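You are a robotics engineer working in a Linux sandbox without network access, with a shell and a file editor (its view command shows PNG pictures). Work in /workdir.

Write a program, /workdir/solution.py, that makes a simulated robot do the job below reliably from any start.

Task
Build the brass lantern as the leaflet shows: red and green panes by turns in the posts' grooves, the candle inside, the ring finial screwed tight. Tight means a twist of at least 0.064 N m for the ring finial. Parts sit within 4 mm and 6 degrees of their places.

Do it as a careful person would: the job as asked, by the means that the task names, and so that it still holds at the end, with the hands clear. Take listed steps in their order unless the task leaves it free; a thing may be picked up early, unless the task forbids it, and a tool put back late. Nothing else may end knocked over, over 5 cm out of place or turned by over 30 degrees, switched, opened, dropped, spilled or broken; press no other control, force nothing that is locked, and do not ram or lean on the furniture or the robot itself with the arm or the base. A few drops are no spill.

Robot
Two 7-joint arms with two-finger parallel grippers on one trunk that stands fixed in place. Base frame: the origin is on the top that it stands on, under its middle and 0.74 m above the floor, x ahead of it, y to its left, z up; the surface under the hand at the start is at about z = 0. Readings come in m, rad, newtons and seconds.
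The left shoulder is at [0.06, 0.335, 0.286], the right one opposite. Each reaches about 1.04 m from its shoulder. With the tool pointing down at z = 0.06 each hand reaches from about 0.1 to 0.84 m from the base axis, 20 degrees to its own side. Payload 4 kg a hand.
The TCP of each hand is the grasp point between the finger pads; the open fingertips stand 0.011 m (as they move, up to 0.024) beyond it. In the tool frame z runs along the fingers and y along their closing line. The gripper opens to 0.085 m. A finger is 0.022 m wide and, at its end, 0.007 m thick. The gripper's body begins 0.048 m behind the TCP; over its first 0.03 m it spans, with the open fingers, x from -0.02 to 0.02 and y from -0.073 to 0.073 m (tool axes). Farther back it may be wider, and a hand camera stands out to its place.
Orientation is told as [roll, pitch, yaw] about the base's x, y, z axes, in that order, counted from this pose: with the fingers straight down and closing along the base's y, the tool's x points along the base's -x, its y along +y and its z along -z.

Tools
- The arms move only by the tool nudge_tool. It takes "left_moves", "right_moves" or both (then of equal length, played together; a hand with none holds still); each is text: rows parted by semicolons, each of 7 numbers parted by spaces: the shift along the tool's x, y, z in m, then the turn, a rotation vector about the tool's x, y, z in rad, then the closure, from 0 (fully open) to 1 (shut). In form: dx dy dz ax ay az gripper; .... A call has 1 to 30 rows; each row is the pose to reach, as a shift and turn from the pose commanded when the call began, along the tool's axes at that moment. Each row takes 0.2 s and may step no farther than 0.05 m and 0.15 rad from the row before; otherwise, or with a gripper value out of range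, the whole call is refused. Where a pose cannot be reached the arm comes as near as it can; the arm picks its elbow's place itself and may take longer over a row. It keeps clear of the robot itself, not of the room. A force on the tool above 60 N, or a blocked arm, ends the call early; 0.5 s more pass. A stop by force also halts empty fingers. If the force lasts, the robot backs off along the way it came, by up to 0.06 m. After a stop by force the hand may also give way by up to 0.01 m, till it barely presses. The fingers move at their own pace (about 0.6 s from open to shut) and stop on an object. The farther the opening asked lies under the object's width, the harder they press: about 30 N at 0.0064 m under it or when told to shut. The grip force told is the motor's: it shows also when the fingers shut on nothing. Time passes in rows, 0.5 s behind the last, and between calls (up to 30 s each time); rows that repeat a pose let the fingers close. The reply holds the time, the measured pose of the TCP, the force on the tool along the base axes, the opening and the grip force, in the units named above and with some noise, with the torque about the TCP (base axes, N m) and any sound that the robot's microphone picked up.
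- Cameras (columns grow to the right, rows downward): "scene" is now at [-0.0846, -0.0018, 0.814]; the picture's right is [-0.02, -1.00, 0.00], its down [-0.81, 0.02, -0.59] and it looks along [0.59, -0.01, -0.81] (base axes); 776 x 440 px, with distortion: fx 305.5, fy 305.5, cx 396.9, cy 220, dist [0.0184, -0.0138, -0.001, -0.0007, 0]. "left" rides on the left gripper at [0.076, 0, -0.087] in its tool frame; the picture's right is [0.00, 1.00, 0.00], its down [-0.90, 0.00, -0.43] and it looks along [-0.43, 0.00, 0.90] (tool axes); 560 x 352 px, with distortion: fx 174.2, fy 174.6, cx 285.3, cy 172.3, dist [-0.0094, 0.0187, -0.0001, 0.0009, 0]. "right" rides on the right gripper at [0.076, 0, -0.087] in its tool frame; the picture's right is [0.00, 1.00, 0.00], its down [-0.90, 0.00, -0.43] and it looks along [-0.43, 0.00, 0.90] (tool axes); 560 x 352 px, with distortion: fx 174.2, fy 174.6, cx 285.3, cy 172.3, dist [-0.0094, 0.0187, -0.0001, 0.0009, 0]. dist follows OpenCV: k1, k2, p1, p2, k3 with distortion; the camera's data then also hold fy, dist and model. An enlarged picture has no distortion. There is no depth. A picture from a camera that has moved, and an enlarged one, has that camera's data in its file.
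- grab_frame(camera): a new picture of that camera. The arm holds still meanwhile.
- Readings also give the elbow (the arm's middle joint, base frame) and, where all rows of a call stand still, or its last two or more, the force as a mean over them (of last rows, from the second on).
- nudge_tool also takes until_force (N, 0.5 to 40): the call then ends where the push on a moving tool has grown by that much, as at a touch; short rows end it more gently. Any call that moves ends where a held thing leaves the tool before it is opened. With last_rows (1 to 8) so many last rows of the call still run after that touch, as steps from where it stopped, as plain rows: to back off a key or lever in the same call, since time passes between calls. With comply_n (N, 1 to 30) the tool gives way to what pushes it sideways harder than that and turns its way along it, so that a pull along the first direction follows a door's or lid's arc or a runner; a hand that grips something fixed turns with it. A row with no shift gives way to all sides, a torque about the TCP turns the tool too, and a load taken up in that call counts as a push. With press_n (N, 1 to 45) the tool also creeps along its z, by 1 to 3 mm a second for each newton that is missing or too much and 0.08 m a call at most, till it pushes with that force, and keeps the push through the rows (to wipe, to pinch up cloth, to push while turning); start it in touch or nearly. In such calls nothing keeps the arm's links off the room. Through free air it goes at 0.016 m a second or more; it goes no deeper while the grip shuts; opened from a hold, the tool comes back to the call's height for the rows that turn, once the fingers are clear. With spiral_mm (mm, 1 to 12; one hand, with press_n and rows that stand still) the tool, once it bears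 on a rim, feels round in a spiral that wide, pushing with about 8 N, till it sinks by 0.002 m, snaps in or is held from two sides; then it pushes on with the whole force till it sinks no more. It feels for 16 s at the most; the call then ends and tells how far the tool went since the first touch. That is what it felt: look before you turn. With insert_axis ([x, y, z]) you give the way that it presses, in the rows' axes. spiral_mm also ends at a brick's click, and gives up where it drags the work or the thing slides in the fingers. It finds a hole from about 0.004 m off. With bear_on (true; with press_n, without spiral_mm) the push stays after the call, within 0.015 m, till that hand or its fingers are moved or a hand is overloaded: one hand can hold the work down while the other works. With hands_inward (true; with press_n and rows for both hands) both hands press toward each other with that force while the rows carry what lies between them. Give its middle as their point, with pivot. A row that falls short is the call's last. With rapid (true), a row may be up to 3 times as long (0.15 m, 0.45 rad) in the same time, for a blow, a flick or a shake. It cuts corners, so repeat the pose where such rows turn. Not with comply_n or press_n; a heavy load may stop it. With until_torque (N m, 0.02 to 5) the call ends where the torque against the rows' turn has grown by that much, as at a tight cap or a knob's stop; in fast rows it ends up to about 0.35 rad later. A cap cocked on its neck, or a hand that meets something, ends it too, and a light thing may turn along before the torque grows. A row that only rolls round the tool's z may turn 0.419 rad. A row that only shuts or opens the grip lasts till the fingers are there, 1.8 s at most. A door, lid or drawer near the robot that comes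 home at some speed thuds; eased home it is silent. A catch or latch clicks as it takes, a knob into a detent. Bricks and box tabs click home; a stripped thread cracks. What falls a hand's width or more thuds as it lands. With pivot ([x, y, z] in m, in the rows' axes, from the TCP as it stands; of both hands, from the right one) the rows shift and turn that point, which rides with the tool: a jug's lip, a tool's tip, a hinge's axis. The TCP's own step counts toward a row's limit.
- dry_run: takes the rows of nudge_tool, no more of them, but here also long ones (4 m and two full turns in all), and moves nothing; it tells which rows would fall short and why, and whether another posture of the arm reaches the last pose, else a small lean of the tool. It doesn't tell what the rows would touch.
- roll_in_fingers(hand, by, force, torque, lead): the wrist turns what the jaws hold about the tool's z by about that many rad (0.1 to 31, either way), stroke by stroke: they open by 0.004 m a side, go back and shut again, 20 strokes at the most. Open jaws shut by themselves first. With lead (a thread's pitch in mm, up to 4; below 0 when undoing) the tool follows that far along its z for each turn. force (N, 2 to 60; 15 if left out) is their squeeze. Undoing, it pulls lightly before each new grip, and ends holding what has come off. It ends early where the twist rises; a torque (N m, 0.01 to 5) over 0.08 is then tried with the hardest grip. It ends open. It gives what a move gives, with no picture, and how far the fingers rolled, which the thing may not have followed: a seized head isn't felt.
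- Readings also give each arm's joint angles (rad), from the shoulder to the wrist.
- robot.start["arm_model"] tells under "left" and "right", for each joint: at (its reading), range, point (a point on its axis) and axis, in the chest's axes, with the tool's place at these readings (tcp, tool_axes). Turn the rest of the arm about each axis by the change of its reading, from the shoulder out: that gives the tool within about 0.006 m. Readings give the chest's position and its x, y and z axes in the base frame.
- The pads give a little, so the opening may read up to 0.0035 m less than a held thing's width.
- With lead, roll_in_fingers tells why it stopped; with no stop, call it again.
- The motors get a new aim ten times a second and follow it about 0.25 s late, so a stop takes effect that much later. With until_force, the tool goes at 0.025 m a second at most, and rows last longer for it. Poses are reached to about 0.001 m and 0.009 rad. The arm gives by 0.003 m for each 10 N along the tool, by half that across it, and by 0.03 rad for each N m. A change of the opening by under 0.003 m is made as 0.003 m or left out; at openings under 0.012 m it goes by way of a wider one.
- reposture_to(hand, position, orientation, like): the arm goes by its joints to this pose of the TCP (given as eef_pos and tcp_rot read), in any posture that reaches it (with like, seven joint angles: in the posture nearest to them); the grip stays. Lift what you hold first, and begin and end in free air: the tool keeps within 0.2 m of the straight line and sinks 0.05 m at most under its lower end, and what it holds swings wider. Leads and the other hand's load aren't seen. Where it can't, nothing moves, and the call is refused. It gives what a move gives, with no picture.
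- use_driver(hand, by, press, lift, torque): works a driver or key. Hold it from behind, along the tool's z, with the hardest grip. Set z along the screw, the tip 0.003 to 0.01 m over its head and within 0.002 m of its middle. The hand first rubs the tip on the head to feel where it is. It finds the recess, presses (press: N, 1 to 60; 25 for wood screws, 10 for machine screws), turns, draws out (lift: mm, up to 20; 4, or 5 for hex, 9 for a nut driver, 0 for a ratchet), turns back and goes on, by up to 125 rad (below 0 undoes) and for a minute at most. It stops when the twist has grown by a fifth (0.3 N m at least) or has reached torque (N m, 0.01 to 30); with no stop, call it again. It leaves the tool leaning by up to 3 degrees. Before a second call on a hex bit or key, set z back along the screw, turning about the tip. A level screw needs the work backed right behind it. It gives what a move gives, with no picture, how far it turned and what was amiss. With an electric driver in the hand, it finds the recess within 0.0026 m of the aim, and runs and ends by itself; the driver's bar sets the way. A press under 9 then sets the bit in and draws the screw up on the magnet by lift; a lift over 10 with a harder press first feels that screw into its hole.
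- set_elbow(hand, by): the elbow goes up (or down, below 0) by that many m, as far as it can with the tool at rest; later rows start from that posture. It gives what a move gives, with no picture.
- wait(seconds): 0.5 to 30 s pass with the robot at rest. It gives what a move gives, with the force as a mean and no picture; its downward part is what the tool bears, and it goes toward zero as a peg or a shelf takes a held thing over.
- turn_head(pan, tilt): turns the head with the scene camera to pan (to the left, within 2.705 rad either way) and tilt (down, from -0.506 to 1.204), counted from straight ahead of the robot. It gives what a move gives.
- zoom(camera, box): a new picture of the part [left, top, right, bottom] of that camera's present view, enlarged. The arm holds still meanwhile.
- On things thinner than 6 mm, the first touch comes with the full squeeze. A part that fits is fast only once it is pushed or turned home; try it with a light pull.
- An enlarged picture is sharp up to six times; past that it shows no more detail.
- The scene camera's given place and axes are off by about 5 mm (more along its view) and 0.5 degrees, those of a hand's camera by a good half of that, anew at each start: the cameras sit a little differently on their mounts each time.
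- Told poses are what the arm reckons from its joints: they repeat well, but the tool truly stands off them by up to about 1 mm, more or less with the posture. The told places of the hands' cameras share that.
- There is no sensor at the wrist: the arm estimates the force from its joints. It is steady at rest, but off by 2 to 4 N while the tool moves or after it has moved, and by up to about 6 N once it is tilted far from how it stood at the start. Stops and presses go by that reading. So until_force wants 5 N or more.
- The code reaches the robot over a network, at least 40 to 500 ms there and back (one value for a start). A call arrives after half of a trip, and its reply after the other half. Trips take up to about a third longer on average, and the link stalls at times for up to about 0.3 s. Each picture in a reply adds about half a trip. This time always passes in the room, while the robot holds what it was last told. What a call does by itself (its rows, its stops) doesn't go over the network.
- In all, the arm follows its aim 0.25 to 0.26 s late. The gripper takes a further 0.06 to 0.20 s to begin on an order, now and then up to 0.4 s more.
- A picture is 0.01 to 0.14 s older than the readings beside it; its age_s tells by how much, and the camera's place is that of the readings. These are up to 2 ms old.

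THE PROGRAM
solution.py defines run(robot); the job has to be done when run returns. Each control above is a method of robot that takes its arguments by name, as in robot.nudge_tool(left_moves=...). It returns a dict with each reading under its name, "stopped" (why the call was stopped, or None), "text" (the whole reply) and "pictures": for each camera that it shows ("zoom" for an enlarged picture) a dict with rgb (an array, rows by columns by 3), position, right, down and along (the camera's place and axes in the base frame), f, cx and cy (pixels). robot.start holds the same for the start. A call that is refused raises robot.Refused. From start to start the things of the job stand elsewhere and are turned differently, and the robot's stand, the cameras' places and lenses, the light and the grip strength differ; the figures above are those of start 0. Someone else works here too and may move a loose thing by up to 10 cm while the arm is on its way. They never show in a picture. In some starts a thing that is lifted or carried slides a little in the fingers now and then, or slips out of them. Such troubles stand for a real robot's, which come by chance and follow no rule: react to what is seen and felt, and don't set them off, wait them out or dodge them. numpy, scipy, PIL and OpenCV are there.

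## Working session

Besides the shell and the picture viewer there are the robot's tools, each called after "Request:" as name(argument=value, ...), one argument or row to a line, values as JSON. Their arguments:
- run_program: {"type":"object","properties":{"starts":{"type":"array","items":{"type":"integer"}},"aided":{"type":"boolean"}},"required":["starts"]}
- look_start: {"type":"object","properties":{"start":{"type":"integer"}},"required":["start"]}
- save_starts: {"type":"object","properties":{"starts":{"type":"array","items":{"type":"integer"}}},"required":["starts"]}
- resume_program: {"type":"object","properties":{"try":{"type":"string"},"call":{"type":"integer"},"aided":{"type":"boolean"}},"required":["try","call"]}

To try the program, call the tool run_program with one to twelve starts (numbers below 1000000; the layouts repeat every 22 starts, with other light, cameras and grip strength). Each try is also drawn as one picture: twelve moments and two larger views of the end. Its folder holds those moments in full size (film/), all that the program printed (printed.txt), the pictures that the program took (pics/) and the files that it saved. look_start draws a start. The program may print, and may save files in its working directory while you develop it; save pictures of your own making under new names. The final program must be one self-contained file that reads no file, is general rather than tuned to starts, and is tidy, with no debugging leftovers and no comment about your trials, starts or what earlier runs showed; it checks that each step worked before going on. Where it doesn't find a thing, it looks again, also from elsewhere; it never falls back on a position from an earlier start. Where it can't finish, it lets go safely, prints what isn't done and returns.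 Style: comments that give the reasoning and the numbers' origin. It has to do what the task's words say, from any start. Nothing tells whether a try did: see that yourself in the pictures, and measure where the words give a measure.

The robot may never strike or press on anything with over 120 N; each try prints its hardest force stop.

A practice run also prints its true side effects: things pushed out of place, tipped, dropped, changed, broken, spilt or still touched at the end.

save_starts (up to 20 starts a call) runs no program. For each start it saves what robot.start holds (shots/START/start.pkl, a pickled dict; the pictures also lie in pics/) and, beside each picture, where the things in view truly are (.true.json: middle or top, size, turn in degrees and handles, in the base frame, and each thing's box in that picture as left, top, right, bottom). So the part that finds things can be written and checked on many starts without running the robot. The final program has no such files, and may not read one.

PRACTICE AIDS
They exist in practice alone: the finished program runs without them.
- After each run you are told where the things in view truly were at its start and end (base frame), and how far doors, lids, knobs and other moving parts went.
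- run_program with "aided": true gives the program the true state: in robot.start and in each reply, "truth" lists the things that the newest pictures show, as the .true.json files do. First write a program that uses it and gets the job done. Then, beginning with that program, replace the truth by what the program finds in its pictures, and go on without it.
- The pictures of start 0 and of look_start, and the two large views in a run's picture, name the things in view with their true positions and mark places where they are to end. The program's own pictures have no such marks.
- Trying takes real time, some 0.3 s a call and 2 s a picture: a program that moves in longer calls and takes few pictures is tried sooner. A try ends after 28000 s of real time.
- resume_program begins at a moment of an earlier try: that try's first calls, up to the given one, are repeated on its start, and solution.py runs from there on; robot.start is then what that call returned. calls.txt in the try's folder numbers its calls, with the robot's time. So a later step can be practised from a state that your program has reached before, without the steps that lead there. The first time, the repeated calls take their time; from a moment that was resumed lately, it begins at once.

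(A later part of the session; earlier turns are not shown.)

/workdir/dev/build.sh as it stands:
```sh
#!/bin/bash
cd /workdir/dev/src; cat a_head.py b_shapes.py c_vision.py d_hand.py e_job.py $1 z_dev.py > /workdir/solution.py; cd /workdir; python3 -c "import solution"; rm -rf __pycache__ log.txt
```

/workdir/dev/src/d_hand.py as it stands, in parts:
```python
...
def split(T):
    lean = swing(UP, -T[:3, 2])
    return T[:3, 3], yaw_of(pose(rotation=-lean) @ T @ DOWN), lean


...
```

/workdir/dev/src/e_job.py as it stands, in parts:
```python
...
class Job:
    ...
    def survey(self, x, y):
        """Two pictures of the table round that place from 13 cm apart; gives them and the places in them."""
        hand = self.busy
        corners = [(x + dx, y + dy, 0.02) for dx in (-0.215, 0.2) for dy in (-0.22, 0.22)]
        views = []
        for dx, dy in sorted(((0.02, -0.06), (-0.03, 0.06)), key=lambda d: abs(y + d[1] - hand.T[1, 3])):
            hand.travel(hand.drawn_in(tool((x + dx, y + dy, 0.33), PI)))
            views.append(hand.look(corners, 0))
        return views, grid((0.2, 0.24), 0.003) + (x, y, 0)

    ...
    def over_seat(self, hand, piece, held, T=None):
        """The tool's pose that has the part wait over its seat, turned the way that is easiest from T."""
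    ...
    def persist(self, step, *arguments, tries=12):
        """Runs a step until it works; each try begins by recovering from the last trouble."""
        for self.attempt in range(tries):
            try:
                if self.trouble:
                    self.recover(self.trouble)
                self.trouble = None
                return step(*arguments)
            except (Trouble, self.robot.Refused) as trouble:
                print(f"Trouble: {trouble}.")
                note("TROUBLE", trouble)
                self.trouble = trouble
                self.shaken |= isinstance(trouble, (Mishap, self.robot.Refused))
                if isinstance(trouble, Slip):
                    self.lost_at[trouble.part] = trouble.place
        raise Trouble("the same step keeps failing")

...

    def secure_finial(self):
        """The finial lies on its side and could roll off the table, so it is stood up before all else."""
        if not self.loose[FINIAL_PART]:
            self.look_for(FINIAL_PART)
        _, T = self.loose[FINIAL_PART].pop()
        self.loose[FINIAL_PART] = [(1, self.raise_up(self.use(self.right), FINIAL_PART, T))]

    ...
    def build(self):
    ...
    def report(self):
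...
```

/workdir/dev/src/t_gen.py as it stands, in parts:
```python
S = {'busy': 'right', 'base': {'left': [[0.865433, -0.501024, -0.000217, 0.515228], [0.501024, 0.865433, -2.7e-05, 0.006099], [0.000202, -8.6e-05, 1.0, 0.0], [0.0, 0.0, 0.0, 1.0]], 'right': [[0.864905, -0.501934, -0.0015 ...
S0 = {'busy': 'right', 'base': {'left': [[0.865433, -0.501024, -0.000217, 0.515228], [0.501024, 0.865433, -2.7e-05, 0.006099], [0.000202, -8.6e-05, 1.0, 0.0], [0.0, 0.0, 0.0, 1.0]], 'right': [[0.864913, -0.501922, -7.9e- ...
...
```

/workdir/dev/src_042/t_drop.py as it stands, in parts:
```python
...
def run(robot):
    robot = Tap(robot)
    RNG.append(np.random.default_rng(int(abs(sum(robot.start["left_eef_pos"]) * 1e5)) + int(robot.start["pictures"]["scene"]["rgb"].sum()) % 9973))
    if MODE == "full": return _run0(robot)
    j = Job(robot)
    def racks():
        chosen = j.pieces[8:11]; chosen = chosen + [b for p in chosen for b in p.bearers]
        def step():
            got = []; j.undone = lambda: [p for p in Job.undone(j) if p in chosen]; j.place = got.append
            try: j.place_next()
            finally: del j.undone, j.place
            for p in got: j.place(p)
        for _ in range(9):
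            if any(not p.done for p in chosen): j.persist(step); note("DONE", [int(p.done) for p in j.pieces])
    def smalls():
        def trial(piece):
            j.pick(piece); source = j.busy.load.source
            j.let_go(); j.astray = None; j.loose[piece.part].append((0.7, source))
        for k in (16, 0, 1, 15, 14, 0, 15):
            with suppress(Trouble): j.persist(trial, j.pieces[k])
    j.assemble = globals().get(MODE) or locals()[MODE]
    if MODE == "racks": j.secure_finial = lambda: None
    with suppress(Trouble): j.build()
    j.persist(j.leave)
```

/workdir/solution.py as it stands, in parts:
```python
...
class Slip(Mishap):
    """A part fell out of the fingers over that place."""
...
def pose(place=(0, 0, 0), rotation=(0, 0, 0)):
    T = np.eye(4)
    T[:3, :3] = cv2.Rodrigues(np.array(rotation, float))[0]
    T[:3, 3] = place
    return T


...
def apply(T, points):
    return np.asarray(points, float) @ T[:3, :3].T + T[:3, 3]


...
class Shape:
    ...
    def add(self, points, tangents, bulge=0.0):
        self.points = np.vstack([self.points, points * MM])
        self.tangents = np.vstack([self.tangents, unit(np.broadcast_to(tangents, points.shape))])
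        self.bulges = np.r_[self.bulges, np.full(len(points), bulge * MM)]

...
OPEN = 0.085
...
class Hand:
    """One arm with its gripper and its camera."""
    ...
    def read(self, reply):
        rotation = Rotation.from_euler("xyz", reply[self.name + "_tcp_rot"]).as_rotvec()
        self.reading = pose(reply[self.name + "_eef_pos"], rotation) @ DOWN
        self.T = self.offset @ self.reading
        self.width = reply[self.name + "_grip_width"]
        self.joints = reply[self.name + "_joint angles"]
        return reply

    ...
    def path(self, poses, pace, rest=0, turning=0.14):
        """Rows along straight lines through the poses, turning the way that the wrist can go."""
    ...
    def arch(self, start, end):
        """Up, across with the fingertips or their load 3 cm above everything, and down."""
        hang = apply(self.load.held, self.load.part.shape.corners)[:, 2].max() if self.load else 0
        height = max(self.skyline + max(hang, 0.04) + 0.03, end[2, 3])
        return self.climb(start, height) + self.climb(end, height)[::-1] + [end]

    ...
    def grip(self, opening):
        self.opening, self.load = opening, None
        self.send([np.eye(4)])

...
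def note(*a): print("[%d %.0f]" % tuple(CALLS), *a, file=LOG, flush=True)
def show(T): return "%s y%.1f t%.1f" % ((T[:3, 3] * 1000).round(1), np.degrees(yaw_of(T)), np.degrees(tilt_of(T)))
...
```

```bash
cd /workdir; cat > dev/src/t_drop2.py <<'E'

# ---- drop harness (aided runs only)
CHANCE = {"post": 0.25, "red pane": 0.3, "green pane": 0.3, "cup": 0.4, "candle": 0.4, "crown": 1, "roof": 0.4, "finial": 1}
RNG = []; DROPPED = set()
class Done(Exception): pass
def drop(hand, aim):
    load, r = hand.load, RNG[0]
    rows = hand.path(hand.arch(hand.T, aim), 0.045)
    k = int(r.choice([2, 2, 3, 3, 3, 4, 5, 7] if load.part.name == "crown" else [2, 2, 2, 2, 3, 3, 3, 3, 4, 5]))
    k = min(k, len(rows) - 1)
    note("DROP", load.part.name, k, "from", show(hand.T @ load.held))
    key = hand.name + "_moves"; S = inv(hand.T)
    a = hand.rows([S @ T for T in rows[:k]])[key]
    hand.opening = min(hand.width + 0.012, OPEN); hand.load = None
    b = hand.rows([S @ T for T in rows[k:k + 1] * 2])[key]
    hand.read(hand.robot.nudge_tool(**{key: a + ";" + b}))
    hand.grip(0)
    raise Slip(load.part, apply(hand.T @ load.held, load.part.shape.middle))
def first(job):
    new = id(job.step_token) not in DROPPED; DROPPED.add(id(job.step_token)); return new
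_pick = Job.pick
def pick(self, piece):
    _pick(self, piece)
    if first(self):
        if RNG[0].random() < CHANCE[piece.part.name] and not self.busy.load.makeshift: drop(self.busy, self.over_seat(self.busy, piece, self.busy.load.held))
    else: note("RESCUED", piece.part.name, "attempt", self.attempt)
Job.pick = pick
_take = Job.take
def take(self, hand, part, T, grasp):
    _take(self, hand, part, T, grasp)
    if self.step_name == "secure_finial" and first(self) and RNG[0].random() < 0.5: drop(hand, pose((0.02, 0.02, 0.012)) @ hand.T)
Job.take = take
_persist = Job.persist; TOKENS = []
def persist(self, *a, **k):
    TOKENS.append(object()); self.step_token = TOKENS[-1]; self.step_name = a[0].__name__
    return _persist(self, *a, **k)
Job.persist = persist
def roll(self, turns): raise Done
Hand.roll = roll
def run(robot):
    RNG.append(np.random.default_rng(int(abs(sum(robot.start["left_eef_pos"]) * 1e5)) + int(robot.start["pictures"]["scene"]["rgb"].sum()) % 9973))
    j = Job(robot)
    try:
        with suppress(Trouble): j.build()
    except Done:
        j.busy.grip(0.05); print("FINIAL ON")
    j.trouble = None
    with suppress(Trouble): j.persist(j.leave)
    print(j.report())
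E
sed -i 's/print(f"Trouble: {trouble}.")/print(f"Trouble: {trouble}.")/' dev/src/e_job.py; dev/build.sh t_drop2.py; sed -i 's/^                print(f"Trouble: {trouble}.")$/                pass/' solution.py; python3 -c "import solution"; rm -rf __pycache__ log.txt runs/04[34]_*/pics; rm -rf dev/src_045; cp -r dev/src dev/src_045
```

```text
(no output)
```

Request:
run_program(
  starts=[1,3,5,6,7,9,10,12,14,15,17,19],
  aided=true,
)

```text
start 1: the program ran to its end; ended at 2388 s after 747 calls; force stops 0; side effects: none; picture: runs/045_start1/film.png
truly, at the start (base frame, m): lantern base middle [0.544, -0.047, 0.013], turned -153.0 degrees; grooved post middle [0.451, -0.31, 0.067], turned 0.0 degrees; grooved post middle [0.451, -0.257, 0.067], turned 0.0 degrees; grooved post middle [0.451, -0.204, 0.067], turned 0.0 degrees; grooved post middle [0.507, -0.31, 0.067], turned 0.0 degrees; grooved post middle [0.507, -0.257, 0.067], turned 0.0 degrees; grooved post middle [0.507, -0.204, 0.067], turned 0.0 degrees; red pane middle [0.604, 0.124, 0.058], turned 76.0 degrees; green pane middle [0.536, 0.14, 0.058], turned 76.0 degrees; red pane middle [0.57, 0.132, 0.058], turned 76.0 degrees; green pane middle [0.468, 0.157, 0.058], turned 76.0 degrees; red pane middle [0.434, 0.165, 0.058], turned 76.0 degrees; green pane middle [0.502, 0.149, 0.058], turned 76.0 degrees; candle cup middle [0.678, -0.426, 0.014], turned 152.0 degrees; lantern candle middle [0.611, -0.289, 0.039], turned 56.0 degrees; lantern crown middle [0.588, 0.345, 0.022], turned 177.0 degrees
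truly, at the end (base frame, m): lantern base middle [0.544, -0.047, 0.013], turned -153.0 degrees; grooved post middle [0.477, 0.111, 0.02], turned -117.0 degrees; grooved post middle [0.598, -0.02, 0.071], turned 27.0 degrees; grooved post middle [0.541, -0.107, 0.071], turned -93.0 degrees; grooved post middle [0.547, 0.013, 0.071], turned 87.0 degrees; grooved post middle [0.595, -0.08, 0.071], turned -33.0 degrees; grooved post middle [0.494, -0.015, 0.071], turned 146.0 degrees; red pane middle [0.604, 0.124, 0.058], turned 76.0 degrees; green pane middle [0.536, 0.14, 0.058], turned 76.0 degrees; red pane middle [0.57, 0.132, 0.058], turned 76.0 degrees; green pane middle [0.465, 0.158, 0.058], turned 76.0 degrees; red pane middle [0.434, 0.165, 0.058], turned 76.0 degrees; green pane middle [0.502, 0.149, 0.058], turned 76.0 degrees; candle cup middle [0.545, -0.047, 0.026], turned 178.0 degrees; lantern candle middle [0.545, -0.047, 0.049], turned 70.0 degrees; lantern crown middle [0.588, 0.345, 0.022], turned 177.0 degrees
Not done. Not in place: 1 x post, 3 x red pane, 3 x green pane, 1 x crown, 1 x roof, 1 x finial.

start 3: the program ran to its end; ended at 1295 s after 638 calls; force stops 0; side effects: none; picture: runs/045_start3/film.png
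truly, at the start (base frame, m): lantern base middle [0.453, -0.001, 0.013], turned 2.0 degrees; grooved post middle [0.45, -0.26, 0.067], turned 0.0 degrees; grooved post middle [0.45, -0.207, 0.067], turned 0.0 degrees; grooved post middle [0.45, -0.154, 0.067], turned 0.0 degrees; grooved post middle [0.506, -0.26, 0.067], turned 0.0 degrees; grooved post middle [0.506, -0.207, 0.067], turned 0.0 degrees; grooved post middle [0.506, -0.154, 0.067], turned 0.0 degrees; red pane middle [0.62, 0.201, 0.058], turned 91.0 degrees; green pane middle [0.55, 0.201, 0.058], turned 91.0 degrees; red pane middle [0.585, 0.201, 0.058], turned 91.0 degrees; green pane middle [0.48, 0.2, 0.058], turned 91.0 degrees; red pane middle [0.445, 0.2, 0.058], turned 91.0 degrees; green pane middle [0.515, 0.2, 0.058], turned 91.0 degrees; candle cup middle [0.677, -0.402, 0.014], turned -135.0 degrees; lantern candle middle [0.626, -0.302, 0.039], turned -27.0 degrees; lantern crown middle [0.591, 0.383, 0.021], turned 43.0 degrees
truly, at the end (base frame, m): lantern base middle [0.453, -0.001, 0.013], turned 2.0 degrees; grooved post middle [0.424, -0.054, 0.071], turned -117.0 degrees; grooved post middle [0.481, 0.051, 0.071], turned 62.0 degrees; grooved post middle [0.513, 0.001, 0.071], turned 1.0 degrees; grooved post middle [0.421, 0.05, 0.071], turned 122.0 degrees; grooved post middle [0.484, -0.052, 0.071], turned -58.0 degrees; grooved post middle [0.393, -0.003, 0.071], turned -179.0 degrees; red pane middle [0.406, 0.025, 0.076], turned 60.0 degrees; green pane middle [0.499, -0.027, 0.076], turned 62.0 degrees; red pane middle [0.454, -0.054, 0.076], turned -178.0 degrees; green pane middle [0.451, 0.052, 0.076], turned -179.0 degrees; red pane middle [0.498, 0.027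, 0.076], turned 123.0 degrees; green pane middle [0.407, -0.029, 0.076], turned 120.0 degrees; candle cup middle [0.453, -0.002, 0.026], turned -103.0 degrees; lantern candle middle [0.453, -0.001, 0.049], turned -35.0 degrees; lantern crown middle [0.453, -0.002, 0.134], turned 2.0 degrees
Not done. Not in place: 1 x finial.

start 5: the program ran to its end; ended at 2079 s after 722 calls; force stops 0; side effects: lantern finial on the floor; picture: runs/045_start5/film.png
truly, at the start (base frame, m): lantern base middle [0.525, -0.027, 0.013], turned 30.0 degrees; grooved post middle [0.451, -0.31, 0.067], turned 0.0 degrees; grooved post middle [0.451, -0.257, 0.067], turned 0.0 degrees; grooved post middle [0.451, -0.204, 0.067], turned 0.0 degrees; grooved post middle [0.507, -0.31, 0.067], turned 0.0 degrees; grooved post middle [0.507, -0.257, 0.067], turned 0.0 degrees; grooved post middle [0.507, -0.204, 0.067], turned 0.0 degrees; red pane middle [0.613, 0.136, 0.058], turned 86.0 degrees; green pane middle [0.543, 0.141, 0.058], turned 86.0 degrees; red pane middle [0.578, 0.139, 0.058], turned 86.0 degrees; green pane middle [0.473, 0.145, 0.058], turned 86.0 degrees; red pane middle [0.438, 0.147, 0.058], turned 86.0 degrees; green pane middle [0.508, 0.143, 0.058], turned 86.0 degrees; candle cup middle [0.651, -0.378, 0.019], turned -81.0 degrees; lantern candle middle [0.68, -0.299, 0.01], turned 90.0 degrees; lantern crown middle [0.45, 0.325, 0.02], turned -172.0 degrees
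truly, at the end (base frame, m): lantern base middle [0.525, -0.027, 0.013], turned 30.0 degrees; grooved post middle [0.473, -0.057, 0.071], turned -151.0 degrees; grooved post middle [0.577, 0.002, 0.071], turned 30.0 degrees; grooved post middle [0.525, 0.033, 0.071], turned 91.0 degrees; grooved post middle [0.576, -0.057, 0.071], turned -31.0 degrees; grooved post middle [0.473, 0.003, 0.071], turned 150.0 degrees; grooved post middle [0.524, -0.087, 0.071], turned -91.0 degrees; red pane middle [0.472, -0.027, 0.076], turned -91.0 degrees; green pane middle [0.499, 0.02, 0.076], turned 30.0 degrees; red pane middle [0.552, 0.019, 0.076], turned 149.0 degrees; green pane middle [0.531, 0.116, 0.058], turned 91.0 degrees; red pane middle [0.55, -0.074, 0.076], turned 29.0 degrees; green pane middle [0.538, 0.138, 0.058], turned 91.0 degrees; candle cup middle [0.525, -0.027, 0.026], turned 52.0 degrees; lantern candle middle [0.524, -0.027, 0.049], turned 134.0 degrees; lantern crown middle [0.454, 0.323, 0.02], turned -169.0 degrees
Not done. Not in place: 2 x green pane, 1 x crown, 1 x roof, 1 x finial.

start 6: the program ran to its end; ended at 985 s after 384 calls; force stops 0; side effects: lantern pane is still touched; picture: runs/045_start6/film.png
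truly, at the start (base frame, m): lantern base middle [0.576, 0.072, 0.013], turned -168.0 degrees; grooved post middle [0.451, -0.21, 0.067], turned 0.0 degrees; grooved post middle [0.45, -0.157, 0.067], turned 0.0 degrees; grooved post middle [0.45, -0.104, 0.067], turned 0.0 degrees; grooved post middle [0.507, -0.21, 0.067], turned 0.0 degrees; grooved post middle [0.506, -0.157, 0.067], turned 0.0 degrees; grooved post middle [0.506, -0.104, 0.067], turned 0.0 degrees; red pane middle [0.613, 0.236, 0.058], turned 88.0 degrees; green pane middle [0.543, 0.239, 0.058], turned 88.0 degrees; red pane middle [0.578, 0.238, 0.058], turned 88.0 degrees; green pane middle [0.473, 0.241, 0.058], turned 88.0 degrees; red pane middle [0.438, 0.242, 0.058], turned 88.0 degrees; green pane middle [0.508, 0.24, 0.058], turned 88.0 degrees; candle cup middle [0.633, -0.28, 0.022], turned -152.0 degrees; lantern candle middle [0.572, -0.202, 0.039], turned -143.0 degrees; lantern crown middle [0.627, 0.391, 0.022], turned -140.0 degrees
truly, at the end (base frame, m): lantern base middle [0.576, 0.072, 0.013], turned -168.0 degrees; grooved post middle [0.616, 0.028, 0.071], turned -48.0 degrees; grooved post middle [0.536, 0.116, 0.071], turned 133.0 degrees; grooved post middle [0.635, 0.084, 0.071], turned 12.0 degrees; grooved post middle [0.557, 0.015, 0.071], turned -108.0 degrees; grooved post middle [0.517, 0.059, 0.071], turned -168.0 degrees; grooved post middle [0.595, 0.129, 0.071], turned 72.0 degrees; red pane middle [0.586, 0.02, 0.076], turned -167.0 degrees; green pane middle [0.511, 0.211, 0.139], turned 88.0 degrees; red pane middle [0.525, 0.089, 0.076], turned 71.0 degrees; green pane middle [0.566, 0.124, 0.076], turned -170.0 degrees; red pane middle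 [0.616, 0.107, 0.076], turned 132.0 degrees; green pane middle [0.535, 0.036, 0.076], turned 131.0 degrees; candle cup middle [0.576, 0.071, 0.026], turned -139.0 degrees; lantern candle middle [0.576, 0.071, 0.049], turned -130.0 degrees; lantern crown middle [0.627, 0.391, 0.022], turned -140.0 degrees
Not done. Not in place: 1 x green pane, 1 x crown, 1 x roof, 1 x finial.

start 7: the program ran to its end; ended at 1659 s after 693 calls; force stops 1, the hardest at 62 N; side effects: none; picture: runs/045_start7/film.png
truly, at the start (base frame, m): lantern base middle [0.48, 0.001, 0.013], turned -142.0 degrees; grooved post middle [0.451, -0.26, 0.067], turned 0.0 degrees; grooved post middle [0.451, -0.207, 0.067], turned 0.0 degrees; grooved post middle [0.45, -0.154, 0.067], turned 0.0 degrees; grooved post middle [0.507, -0.26, 0.067], turned 0.0 degrees; grooved post middle [0.507, -0.207, 0.067], turned 0.0 degrees; grooved post middle [0.506, -0.154, 0.067], turned 0.0 degrees; red pane middle [0.617, 0.19, 0.058], turned 90.0 degrees; green pane middle [0.547, 0.19, 0.058], turned 90.0 degrees; red pane middle [0.582, 0.19, 0.058], turned 90.0 degrees; green pane middle [0.477, 0.19, 0.058], turned 90.0 degrees; red pane middle [0.442, 0.19, 0.058], turned 90.0 degrees; green pane middle [0.512, 0.19, 0.058], turned 90.0 degrees; candle cup middle [0.506, -0.424, 0.014], turned 150.0 degrees; lantern candle middle [0.652, -0.289, 0.031], turned 1.0 degrees; lantern crown middle [0.603, 0.32, 0.022], turned -97.0 degrees
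truly, at the end (base frame, m): lantern base middle [0.48, 0.001, 0.013], turned -142.0 degrees; grooved post middle [0.528, 0.037, 0.071], turned 37.0 degrees; grooved post middle [0.425, 0.023, 0.071], turned 157.0 degrees; grooved post middle [0.472, 0.06, 0.071], turned 98.0 degrees; grooved post middle [0.489, -0.059, 0.071], turned -82.0 degrees; grooved post middle [0.536, -0.022, 0.071], turned -22.0 degrees; grooved post middle [0.433, -0.036, 0.071], turned -142.0 degrees; red pane middle [0.513, -0.042, 0.076], turned 36.0 degrees; green pane middle [0.46, -0.049, 0.076], turned 157.0 degrees; red pane middle [0.427, -0.006, 0.076], turned 97.0 degrees; green pane middle [0.448, 0.043, 0.076], turned -144.0 degrees; red pane middle [0.5, 0.05, 0.076], turned 156.0 degrees; green pane middle [0.534, 0.008, 0.076], turned 98.0 degrees; candle cup middle [0.481, 0.001, 0.026], turned 128.0 degrees; lantern candle middle [0.481, 0.001, 0.049], turned 70.0 degrees; lantern crown middle [0.48, 0.0, 0.134], turned -82.0 degrees
FINIAL ON
Not done. Not in place: 1 x finial.

start 9: the program ran to its end; ended at 338 s after 205 calls; force stops 0; side effects: none; picture: runs/045_start9/film.png
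truly, at the start (base frame, m): lantern base middle [0.424, -0.001, 0.013], turned 31.0 degrees; grooved post middle [0.401, -0.26, 0.067], turned 0.0 degrees; grooved post middle [0.401, -0.207, 0.067], turned 0.0 degrees; grooved post middle [0.4, -0.154, 0.067], turned 0.0 degrees; grooved post middle [0.457, -0.26, 0.067], turned 0.0 degrees; grooved post middle [0.457, -0.207, 0.067], turned 0.0 degrees; grooved post middle [0.456, -0.154, 0.067], turned 0.0 degrees; red pane middle [0.567, 0.237, 0.058], turned 91.0 degrees; green pane middle [0.497, 0.236, 0.058], turned 91.0 degrees; red pane middle [0.532, 0.237, 0.058], turned 91.0 degrees; green pane middle [0.427, 0.235, 0.058], turned 91.0 degrees; red pane middle [0.392, 0.235, 0.058], turned 91.0 degrees; green pane middle [0.462, 0.236, 0.058], turned 91.0 degrees; candle cup middle [0.533, -0.423, 0.014], turned -172.0 degrees; lantern candle middle [0.52, -0.237, 0.039], turned -168.0 degrees; lantern crown middle [0.547, 0.401, 0.022], turned -72.0 degrees
truly, at the end (base frame, m): lantern base middle [0.424, -0.001, 0.013], turned 31.0 degrees; grooved post middle [0.401, -0.26, 0.067], turned 0.0 degrees; grooved post middle [0.401, -0.207, 0.067], turned 0.0 degrees; grooved post middle [0.401, -0.154, 0.067], turned 0.0 degrees; grooved post middle [0.457, -0.26, 0.067], turned 0.0 degrees; grooved post middle [0.457, -0.207, 0.067], turned 0.0 degrees; grooved post middle [0.457, -0.154, 0.067], turned 0.0 degrees; red pane middle [0.567, 0.237, 0.058], turned 91.0 degrees; green pane middle [0.497, 0.236, 0.058], turned 91.0 degrees; red pane middle [0.532, 0.237, 0.058], turned 91.0 degrees; green pane middle [0.427, 0.235, 0.058], turned 91.0 degrees; red pane middle [0.387, 0.235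, 0.058], turned 91.0 degrees; green pane middle [0.462, 0.236, 0.058], turned 91.0 degrees; candle cup middle [0.506, -0.35, 0.022], turned -134.0 degrees; lantern candle middle [0.52, -0.237, 0.039], turned -168.0 degrees; lantern crown middle [0.547, 0.401, 0.022], turned -72.0 degrees
Not done. Not in place: 1 x cup, 1 x candle, 6 x post, 3 x red pane, 3 x green pane, 1 x crown, 1 x roof, 1 x finial.

start 10: the program ran to its end; ended at 460 s after 229 calls; force stops 0; side effects: lantern cup on the floor; picture: runs/045_start10/film.png
truly, at the start (base frame, m): lantern base middle [0.505, 0.116, 0.013], turned -103.0 degrees; grooved post middle [0.45, -0.16, 0.067], turned 0.0 degrees; grooved post middle [0.45, -0.107, 0.067], turned 0.0 degrees; grooved post middle [0.45, -0.054, 0.067], turned 0.0 degrees; grooved post middle [0.506, -0.16, 0.067], turned 0.0 degrees; grooved post middle [0.506, -0.107, 0.067], turned 0.0 degrees; grooved post middle [0.506, -0.054, 0.067], turned 0.0 degrees; red pane middle [0.609, 0.295, 0.058], turned 92.0 degrees; green pane middle [0.539, 0.292, 0.058], turned 92.0 degrees; red pane middle [0.574, 0.294, 0.058], turned 92.0 degrees; green pane middle [0.469, 0.289, 0.058], turned 92.0 degrees; red pane middle [0.434, 0.288, 0.058], turned 92.0 degrees; green pane middle [0.504, 0.291, 0.058], turned 92.0 degrees; candle cup middle [0.67, -0.269, 0.014], turned 26.0 degrees; lantern candle middle [0.564, -0.209, 0.039], turned 19.0 degrees; lantern crown middle [0.638, 0.403, 0.021], turned -1.0 degrees
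truly, at the end (base frame, m): lantern base middle [0.505, 0.116, 0.013], turned -103.0 degrees; grooved post middle [0.45, -0.16, 0.067], turned 0.0 degrees; grooved post middle [0.45, -0.107, 0.067], turned 0.0 degrees; grooved post middle [0.45, -0.054, 0.067], turned 0.0 degrees; grooved post middle [0.506, -0.16, 0.067], turned 0.0 degrees; grooved post middle [0.506, -0.107, 0.067], turned 0.0 degrees; grooved post middle [0.506, -0.054, 0.067], turned 0.0 degrees; red pane middle [0.609, 0.295, 0.058], turned 92.0 degrees; green pane middle [0.539, 0.292, 0.058], turned 92.0 degrees; red pane middle [0.574, 0.294, 0.058], turned 92.0 degrees; green pane middle [0.469, 0.289, 0.058], turned 92.0 degrees; red pane middle [0.434, 0.288, 0.058], turned 92.0 degrees; green pane middle [0.504, 0.291, 0.058], turned 92.0 degrees; candle cup middle [0.18, -0.077, -0.725], turned 27.0 degrees; lantern candle middle [0.564, -0.209, 0.039], turned 19.0 degrees; lantern crown middle [0.638, 0.403, 0.021], turned -1.0 degrees
Not done. Not in place: 1 x cup, 1 x candle, 6 x post, 3 x red pane, 3 x green pane, 1 x crown, 1 x roof, 1 x finial.

start 12: the program ran to its end; ended at 1216 s after 647 calls; force stops 0; side effects: lantern finial on the floor; picture: runs/045_start12/film.png
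truly, at the start (base frame, m): lantern base middle [0.483, 0.014, 0.013], turned -137.0 degrees; grooved post middle [0.401, -0.26, 0.067], turned 0.0 degrees; grooved post middle [0.401, -0.207, 0.067], turned 0.0 degrees; grooved post middle [0.4, -0.154, 0.067], turned 0.0 degrees; grooved post middle [0.457, -0.26, 0.067], turned 0.0 degrees; grooved post middle [0.457, -0.207, 0.067], turned 0.0 degrees; grooved post middle [0.456, -0.154, 0.067], turned 0.0 degrees; red pane middle [0.564, 0.191, 0.058], turned 92.0 degrees; green pane middle [0.494, 0.189, 0.058], turned 92.0 degrees; red pane middle [0.529, 0.19, 0.058], turned 92.0 degrees; green pane middle [0.424, 0.187, 0.058], turned 92.0 degrees; red pane middle [0.389, 0.186, 0.058], turned 92.0 degrees; green pane middle [0.459, 0.188, 0.058], turned 92.0 degrees; candle cup middle [0.574, -0.425, 0.014], turned -177.0 degrees; lantern candle middle [0.545, -0.28, 0.039], turned 90.0 degrees; lantern crown middle [0.469, 0.402, 0.022], turned -91.0 degrees
truly, at the end (base frame, m): lantern base middle [0.483, 0.014, 0.013], turned -137.0 degrees; grooved post middle [0.527, 0.056, 0.071], turned 43.0 degrees; grooved post middle [0.496, -0.044, 0.071], turned -76.0 degrees; grooved post middle [0.426, 0.032, 0.071], turned 163.0 degrees; grooved post middle [0.541, -0.003, 0.071], turned -19.0 degrees; grooved post middle [0.47, 0.073, 0.071], turned 103.0 degrees; grooved post middle [0.439, -0.026, 0.071], turned -137.0 degrees; red pane middle [0.519, -0.025, 0.076], turned 41.0 degrees; green pane middle [0.536, 0.027, 0.076], turned -77.0 degrees; red pane middle [0.431, 0.003, 0.076], turned 101.0 degrees; green pane middle [0.447, 0.054, 0.076], turned 43.0 degrees; red pane middle [0.499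, 0.066, 0.076], turned 164.0 degrees; green pane middle [0.467, -0.037, 0.076], turned 162.0 degrees; candle cup middle [0.484, 0.015, 0.026], turned -163.0 degrees; lantern candle middle [0.484, 0.015, 0.049], turned 103.0 degrees; lantern crown middle [0.483, 0.014, 0.134], turned -77.0 degrees
Not done. Not in place: 1 x roof, 1 x finial.

start 14: the program ran to its end; ended at 1072 s after 488 calls; force stops 0; side effects: none; picture: runs/045_start14/film.png
truly, at the start (base frame, m): lantern base middle [0.578, 0.02, 0.013], turned -43.0 degrees; grooved post middle [0.451, -0.26, 0.067], turned 0.0 degrees; grooved post middle [0.451, -0.207, 0.067], turned 0.0 degrees; grooved post middle [0.45, -0.154, 0.067], turned 0.0 degrees; grooved post middle [0.507, -0.26, 0.067], turned 0.0 degrees; grooved post middle [0.507, -0.207, 0.067], turned 0.0 degrees; grooved post middle [0.506, -0.154, 0.067], turned 0.0 degrees; red pane middle [0.617, 0.19, 0.058], turned 90.0 degrees; green pane middle [0.547, 0.19, 0.058], turned 90.0 degrees; red pane middle [0.582, 0.19, 0.058], turned 90.0 degrees; green pane middle [0.477, 0.19, 0.058], turned 90.0 degrees; red pane middle [0.442, 0.19, 0.058], turned 90.0 degrees; green pane middle [0.512, 0.19, 0.058], turned 90.0 degrees; candle cup middle [0.661, -0.388, 0.014], turned -14.0 degrees; lantern candle middle [0.618, -0.281, 0.039], turned 161.0 degrees; lantern crown middle [0.455, 0.353, 0.022], turned -145.0 degrees
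truly, at the end (base frame, m): lantern base middle [0.578, 0.02, 0.013], turned -43.0 degrees; grooved post middle [0.635, 0.038, 0.071], turned 15.0 degrees; grooved post middle [0.592, 0.079, 0.071], turned 77.0 degrees; grooved post middle [0.52, 0.003, 0.071], turned -163.0 degrees; grooved post middle [0.621, -0.021, 0.071], turned -43.0 degrees; grooved post middle [0.564, -0.038, 0.071], turned -103.0 degrees; grooved post middle [0.535, 0.062, 0.071], turned 137.0 degrees; red pane middle [0.593, -0.03, 0.076], turned -163.0 degrees; green pane middle [0.63, 0.008, 0.076], turned 77.0 degrees; red pane middle [0.526, 0.034, 0.076], turned -104.0 degrees; green pane middle [0.563, 0.072, 0.076], turned -165.0 degrees; red pane middle [0.615, 0.06, 0.076], turned 137.0 degrees; green pane middle [0.54, -0.018, 0.076], turned 135.0 degrees; candle cup middle [0.578, 0.021, 0.026], turned 2.0 degrees; lantern candle middle [0.579, 0.021, 0.049], turned 177.0 degrees; lantern crown middle [0.578, 0.021, 0.134], turned -103.0 degrees
FINIAL ON
Not done. Not in place: 1 x finial.

start 15: the program ran to its end; ended at 1011 s after 456 calls; force stops 0; side effects: none; picture: runs/045_start15/film.png
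truly, at the start (base frame, m): lantern base middle [0.477, 0.052, 0.013], turned 89.0 degrees; grooved post middle [0.45, -0.21, 0.067], turned 0.0 degrees; grooved post middle [0.45, -0.157, 0.067], turned 0.0 degrees; grooved post middle [0.45, -0.104, 0.067], turned 0.0 degrees; grooved post middle [0.506, -0.21, 0.067], turned 0.0 degrees; grooved post middle [0.506, -0.157, 0.067], turned 0.0 degrees; grooved post middle [0.506, -0.104, 0.067], turned 0.0 degrees; red pane middle [0.611, 0.249, 0.058], turned 85.0 degrees; green pane middle [0.541, 0.255, 0.058], turned 85.0 degrees; red pane middle [0.576, 0.252, 0.058], turned 85.0 degrees; green pane middle [0.471, 0.261, 0.058], turned 85.0 degrees; red pane middle [0.437, 0.264, 0.058], turned 85.0 degrees; green pane middle [0.506, 0.258, 0.058], turned 85.0 degrees; candle cup middle [0.673, -0.369, 0.014], turned -17.0 degrees; lantern candle middle [0.653, -0.238, 0.031], turned -151.0 degrees; lantern crown middle [0.554, 0.404, 0.022], turned 112.0 degrees
truly, at the end (base frame, m): lantern base middle [0.477, 0.052, 0.013], turned 89.0 degrees; grooved post middle [0.53, 0.081, 0.072], turned 28.0 degrees; grooved post middle [0.478, 0.113, 0.071], turned 89.0 degrees; grooved post middle [0.528, 0.021, 0.071], turned -31.0 degrees; grooved post middle [0.425, 0.084, 0.071], turned 149.0 degrees; grooved post middle [0.475, -0.008, 0.071], turned -91.0 degrees; grooved post middle [0.424, 0.024, 0.071], turned -152.0 degrees; red pane middle [0.502, 0.005, 0.076], turned 29.0 degrees; green pane middle [0.53, 0.051, 0.076], turned 89.0 degrees; red pane middle [0.423, 0.054, 0.076], turned 87.0 degrees; green pane middle [0.448, 0.007, 0.076], turned 148.0 degrees; red pane middle [0.505, 0.098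, 0.076], turned 150.0 degrees; green pane middle [0.452, 0.1, 0.076], turned 28.0 degrees; candle cup middle [0.477, 0.053, 0.026], turned 12.0 degrees; lantern candle middle [0.477, 0.053, 0.049], turned -122.0 degrees; lantern crown middle [0.477, 0.052, 0.134], turned 89.0 degrees
FINIAL ON
Not done. Not in place: 1 x finial.

start 17: the program ran to its end; ended at 668 s after 382 calls; force stops 0; side effects: lantern finial on the floor; picture: runs/045_start17/film.png
truly, at the start (base frame, m): lantern base middle [0.49, -0.096, 0.013], turned -122.0 degrees; grooved post middle [0.45, -0.36, 0.067], turned 0.0 degrees; grooved post middle [0.45, -0.307, 0.067], turned 0.0 degrees; grooved post middle [0.45, -0.254, 0.067], turned 0.0 degrees; grooved post middle [0.506, -0.36, 0.067], turned 0.0 degrees; grooved post middle [0.506, -0.307, 0.067], turned 0.0 degrees; grooved post middle [0.506, -0.254, 0.067], turned 0.0 degrees; red pane middle [0.614, 0.096, 0.058], turned 86.0 degrees; green pane middle [0.544, 0.1, 0.058], turned 86.0 degrees; red pane middle [0.579, 0.098, 0.058], turned 86.0 degrees; green pane middle [0.474, 0.104, 0.058], turned 86.0 degrees; red pane middle [0.439, 0.107, 0.058], turned 86.0 degrees; green pane middle [0.509, 0.102, 0.058], turned 86.0 degrees; candle cup middle [0.438, -0.505, 0.018], turned -49.0 degrees; lantern candle middle [0.621, -0.39, 0.039], turned 111.0 degrees; lantern crown middle [0.553, 0.323, 0.021], turned 69.0 degrees
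truly, at the end (base frame, m): lantern base middle [0.49, -0.096, 0.013], turned -122.0 degrees; grooved post middle [0.45, -0.36, 0.067], turned 0.0 degrees; grooved post middle [0.45, -0.307, 0.067], turned 0.0 degrees; grooved post middle [0.45, -0.254, 0.067], turned 0.0 degrees; grooved post middle [0.506, -0.36, 0.067], turned 0.0 degrees; grooved post middle [0.506, -0.307, 0.067], turned 0.0 degrees; grooved post middle [0.506, -0.254, 0.067], turned 0.0 degrees; red pane middle [0.614, 0.096, 0.058], turned 86.0 degrees; green pane middle [0.544, 0.1, 0.058], turned 86.0 degrees; red pane middle [0.579, 0.098, 0.058], turned 86.0 degrees; green pane middle [0.474, 0.104, 0.058], turned 86.0 degrees; red pane middle [0.439, 0.107, 0.058], turned 86.0 degrees; green pane middle [0.509, 0.102, 0.058], turned 86.0 degrees; candle cup middle [0.428, -0.612, 0.015], turned -11.0 degrees; lantern candle middle [0.621, -0.39, 0.039], turned 111.0 degrees; lantern crown middle [0.553, 0.323, 0.021], turned 69.0 degrees
Not done. Not in place: 1 x cup, 1 x candle, 6 x post, 3 x red pane, 3 x green pane, 1 x crown, 1 x roof, 1 x finial.

start 19: the program ran to its end; ended at 978 s after 417 calls; force stops 1, the hardest at 60 N; side effects: none; picture: runs/045_start19/film.png
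truly, at the start (base frame, m): lantern base middle [0.416, 0.052, 0.013], turned 39.0 degrees; grooved post middle [0.4, -0.21, 0.067], turned 0.0 degrees; grooved post middle [0.4, -0.157, 0.067], turned 0.0 degrees; grooved post middle [0.4, -0.104, 0.067], turned 0.0 degrees; grooved post middle [0.456, -0.21, 0.067], turned 0.0 degrees; grooved post middle [0.456, -0.157, 0.067], turned 0.0 degrees; grooved post middle [0.456, -0.104, 0.067], turned 0.0 degrees; red pane middle [0.573, 0.265, 0.058], turned 89.0 degrees; green pane middle [0.503, 0.267, 0.058], turned 89.0 degrees; red pane middle [0.538, 0.266, 0.058], turned 89.0 degrees; green pane middle [0.433, 0.268, 0.058], turned 89.0 degrees; red pane middle [0.398, 0.269, 0.058], turned 89.0 degrees; green pane middle [0.468, 0.267, 0.058], turned 89.0 degrees; candle cup middle [0.639, -0.359, 0.014], turned 131.0 degrees; lantern candle middle [0.566, -0.237, 0.039], turned 92.0 degrees; lantern crown middle [0.452, 0.417, 0.022], turned 89.0 degrees
truly, at the end (base frame, m): lantern base middle [0.416, 0.052, 0.013], turned 39.0 degrees; grooved post middle [0.462, 0.09, 0.071], turned 39.0 degrees; grooved post middle [0.406, 0.111, 0.071], turned 100.0 degrees; grooved post middle [0.472, 0.031, 0.071], turned -21.0 degrees; grooved post middle [0.425, -0.007, 0.071], turned -80.0 degrees; grooved post middle [0.39, -0.139, 0.016], turned 117.0 degrees; grooved post middle [0.36, 0.073, 0.071], turned 159.0 degrees; red pane middle [0.573, 0.265, 0.058], turned 89.0 degrees; green pane middle [0.503, 0.267, 0.058], turned 89.0 degrees; red pane middle [0.538, 0.266, 0.058], turned 89.0 degrees; green pane middle [0.433, 0.268, 0.058], turned 89.0 degrees; red pane middle [0.398, 0.269, 0.058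], turned 89.0 degrees; green pane middle [0.468, 0.267, 0.058], turned 89.0 degrees; candle cup middle [0.416, 0.053, 0.026], turned 179.0 degrees; lantern candle middle [0.416, 0.052, 0.049], turned 104.0 degrees; lantern crown middle [0.452, 0.417, 0.022], turned 89.0 degrees
Not done. Not in place: 1 x post, 3 x red pane, 3 x green pane, 1 x crown, 1 x roof, 1 x finial.
```

```bash
cd /workdir; python3 - <<'E'
import glob,re
for s in (1,3,5,6,7,9,10,12,14,15,17,19):
    L=open(f'runs/045_start{s}/log.txt').read().split('\n'); out=[]
    for l in L:
        c=l[1:].split(' ')[0]
        if '] DROP' in l: out.append(f"\n   {c} DROP {l.split('DROP ')[1].split(' from')[0]}:")
        elif 'TROUBLE' in l:
            t=l.split('TROUBLE ')[1]
            for a,b in (('slipped out of the fingers','slip'),('the fingers met something on their way to the','met'),('is not where it was seen','notseen'),('is not where it fell','notfell'),('had to be moved to a freer place','dragged'),('the fingers missed the','missed'),('hand met something on its way down','metdown'),('the ','')): t=t.replace(a,b)
            out.append(f" {c}:{t[:34]};")
        elif 'RESCUED' in l: out.append(' OK')
    print('==',s,''.join(out))
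E
```

```text
== 1 
   56 DROP finial 3: 58:finial slip; 82:finial notseen; 96:met finial; 111:met finial;
   134 DROP candle 3: 136:candle slip; OK
   161 DROP post 4: 163:post slip; OK
   188 DROP post 3: 190:post slip; OK
   270 DROP post 3: 272:post slip; 286:post notfell; 332:no post is to be seen; 378:no post is to be seen; 424:no post is to be seen; 470:no post is to be seen; 516:no post is to be seen; 562:no post is to be seen; 608:no post is to be seen; 654:no post is to be seen; 700:no post is to be seen; 746:no post is to be seen;
== 3 
   56 DROP finial 5: 58:finial slip; 67:finial notseen; 76:finial notseen; 106:no finial is to be seen;
   128 DROP candle 3: 130:candle slip; OK
   155 DROP post 2: 157:post slip; OK
   339 DROP crown 2: 341:crown slip; OK 362:crown slip; OK
   398 DROP roof 3: 400:roof slip; OK 449:finial notseen; 458:finial notseen; 488:no finial is to be seen; 517:no finial is to be seen; 531:finial notseen; 546:finial notseen; 561:finial notseen; 576:finial notseen; 591:finial notseen; 606:finial notseen; 621:finial notseen; 636:finial notseen;
== 5 
   56 DROP finial 4: 58:finial slip; 75:finial notseen; 94:finial notseen; 109:finial notseen; 114:cup notseen;
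   170 DROP candle 2: 172:candle slip; OK
   229 DROP post 2: 231:post slip; OK
   318 DROP red pane 3: 320:red pane slip; OK
   349 DROP green pane 5: 351:green pane slip; 368:missed green pane; 381:missed green pane; 394:green pane lies out of reach; OK
   420 DROP red pane 3: 422:red pane slip; OK 468:missed green pane; 481:missed green pane; 494:missed green pane; 507:missed green pane; 520:missed green pane; 533:missed green pane; 546:missed green pane; 574:missed green pane; 587:missed green pane; 600:missed green pane; 613:missed green pane; 627:missed green pane; 640:missed green pane; 653:green pane lies out of reach; 666:missed green pane; 680:missed green pane; 693:green pane lies out of reach; 707:missed green pane; 720:missed green pane;
== 6 
   265 DROP green pane 4: 267:green pane slip; OK 298:right hand cannot reach its aim; 302:right hand cannot reach its aim; 306:right hand cannot reach its aim; 310:right hand cannot reach its aim; 314:right hand cannot reach its aim; 318:right hand cannot reach its aim; 322:right hand cannot reach its aim; 326:right hand cannot reach its aim; 330:right hand cannot reach its aim; 334:right hand cannot reach its aim; 338:right hand cannot reach its aim; 340:right hand cannot reach its aim; 344:right hand cannot reach its aim; 348:right hand cannot reach its aim; 352:right hand cannot reach its aim; 356:right hand cannot reach its aim; 360:right hand cannot reach its aim; 364:right hand cannot reach its aim; 368:right hand cannot reach its aim; 372:right hand cannot reach its aim; 376:right hand cannot reach its aim; 380:right hand cannot reach its aim; 384:right hand cannot reach its aim;
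== 7  64:finial notseen;
   147 DROP post 5: 149:post slip; OK
   174 DROP post 2: 176:post slip; OK
   201 DROP post 5: 203:post slip; OK
   264 DROP post 5: 266:post slip; 269:left hand was stopped: stopped in ; OK 335:no post is to be seen;
   424 DROP green pane 5: 426:green pane slip; OK
   475 DROP red pane 3: 477:red pane slip; OK
   516 DROP green pane 2: 518:green pane slip; OK
   597 DROP crown 2: 599:crown slip; OK
   650 DROP finial 3: 652:finial slip; OK
== 9 
   85 DROP cup 3: 87:cup slip; 96:cup notseen; 103:cup notseen; 131:cup notseen; 144:cup notseen; 153:cup notseen; 160:cup notseen; 167:cup notseen; 176:cup notseen; 185:cup notseen; 194:cup notseen; 203:cup notseen;
== 10 
   64 DROP finial 3: 66:finial slip; 112:cup slip; 121:cup notseen; 128:cup notseen; 145:cup notseen; 166:cup notseen; 175:cup notseen; 184:cup notseen; 191:cup notseen; 200:cup notseen; 209:cup notseen; 218:cup notseen; 227:cup notseen;
== 12 
   56 DROP finial 5: 58:finial slip; 73:finial notseen; 82:finial notseen; 91:finial notseen;
   156 DROP post 4: 158:post slip; OK
   215 DROP post 2: 217:post slip; OK
   243 DROP red pane 2: 245:red pane slip; OK
   346 DROP green pane 2: 348:green pane slip; OK
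   396 DROP crown 3: 398:crown slip; OK
   433 DROP roof 2: 435:roof slip; 455:right hand cannot reach its aim; 474:right hand cannot reach its aim; 493:right hand cannot reach its aim; 512:right hand cannot reach its aim; 531:right hand cannot reach its aim; 550:right hand cannot reach its aim; 569:right hand cannot reach its aim; 588:right hand cannot reach its aim; 607:right hand cannot reach its aim; 626:right hand cannot reach its aim; 645:right hand cannot reach its aim;
== 14 
   56 DROP finial 2: 58:finial slip;
   139 DROP post 3: 141:post slip; OK
   166 DROP post 3: 168:post slip; OK
   194 DROP post 3: 196:post slip; OK
   262 DROP red pane 3: 264:red pane slip; OK
   326 DROP red pane 3: 328:red pane slip; OK
   393 DROP crown 3: 395:crown slip; OK
   446 DROP finial 3: 448:finial slip; OK
== 15  65:finial notseen;
   207 DROP red pane 2: 209:red pane slip; OK
   275 DROP red pane 3: 277:red pane slip; OK
   344 DROP green pane 3: 346:green pane slip; OK
   380 DROP crown 3: 382:crown slip; OK
   431 DROP finial 4: 433:finial slip; OK
== 17 
   56 DROP finial 3: 58:finial slip; 79:finial notseen; 109:no finial is to be seen; 138:no finial is to be seen;
   145 DROP cup 3: 147:cup slip; 158:cup notseen; 179:cup notseen; 188:cup notseen; 209:cup notseen; 218:cup notseen; 245:cup notseen; 272:cup notseen; 299:cup notseen; 326:cup notseen; 353:cup notseen; 380:cup notseen;
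== 19  57:finial slip;
   123 DROP post 3: 125:post slip; OK
   179 DROP post 2: 181:post slip; 184:right hand was stopped: stopped in; OK 228:met post; 245:met post; 262:post dragged; 279:met post; 296:met post; 313:post dragged; 330:met post; 347:met post; 364:post dragged; 381:met post; 398:met post; 415:post dragged;
```

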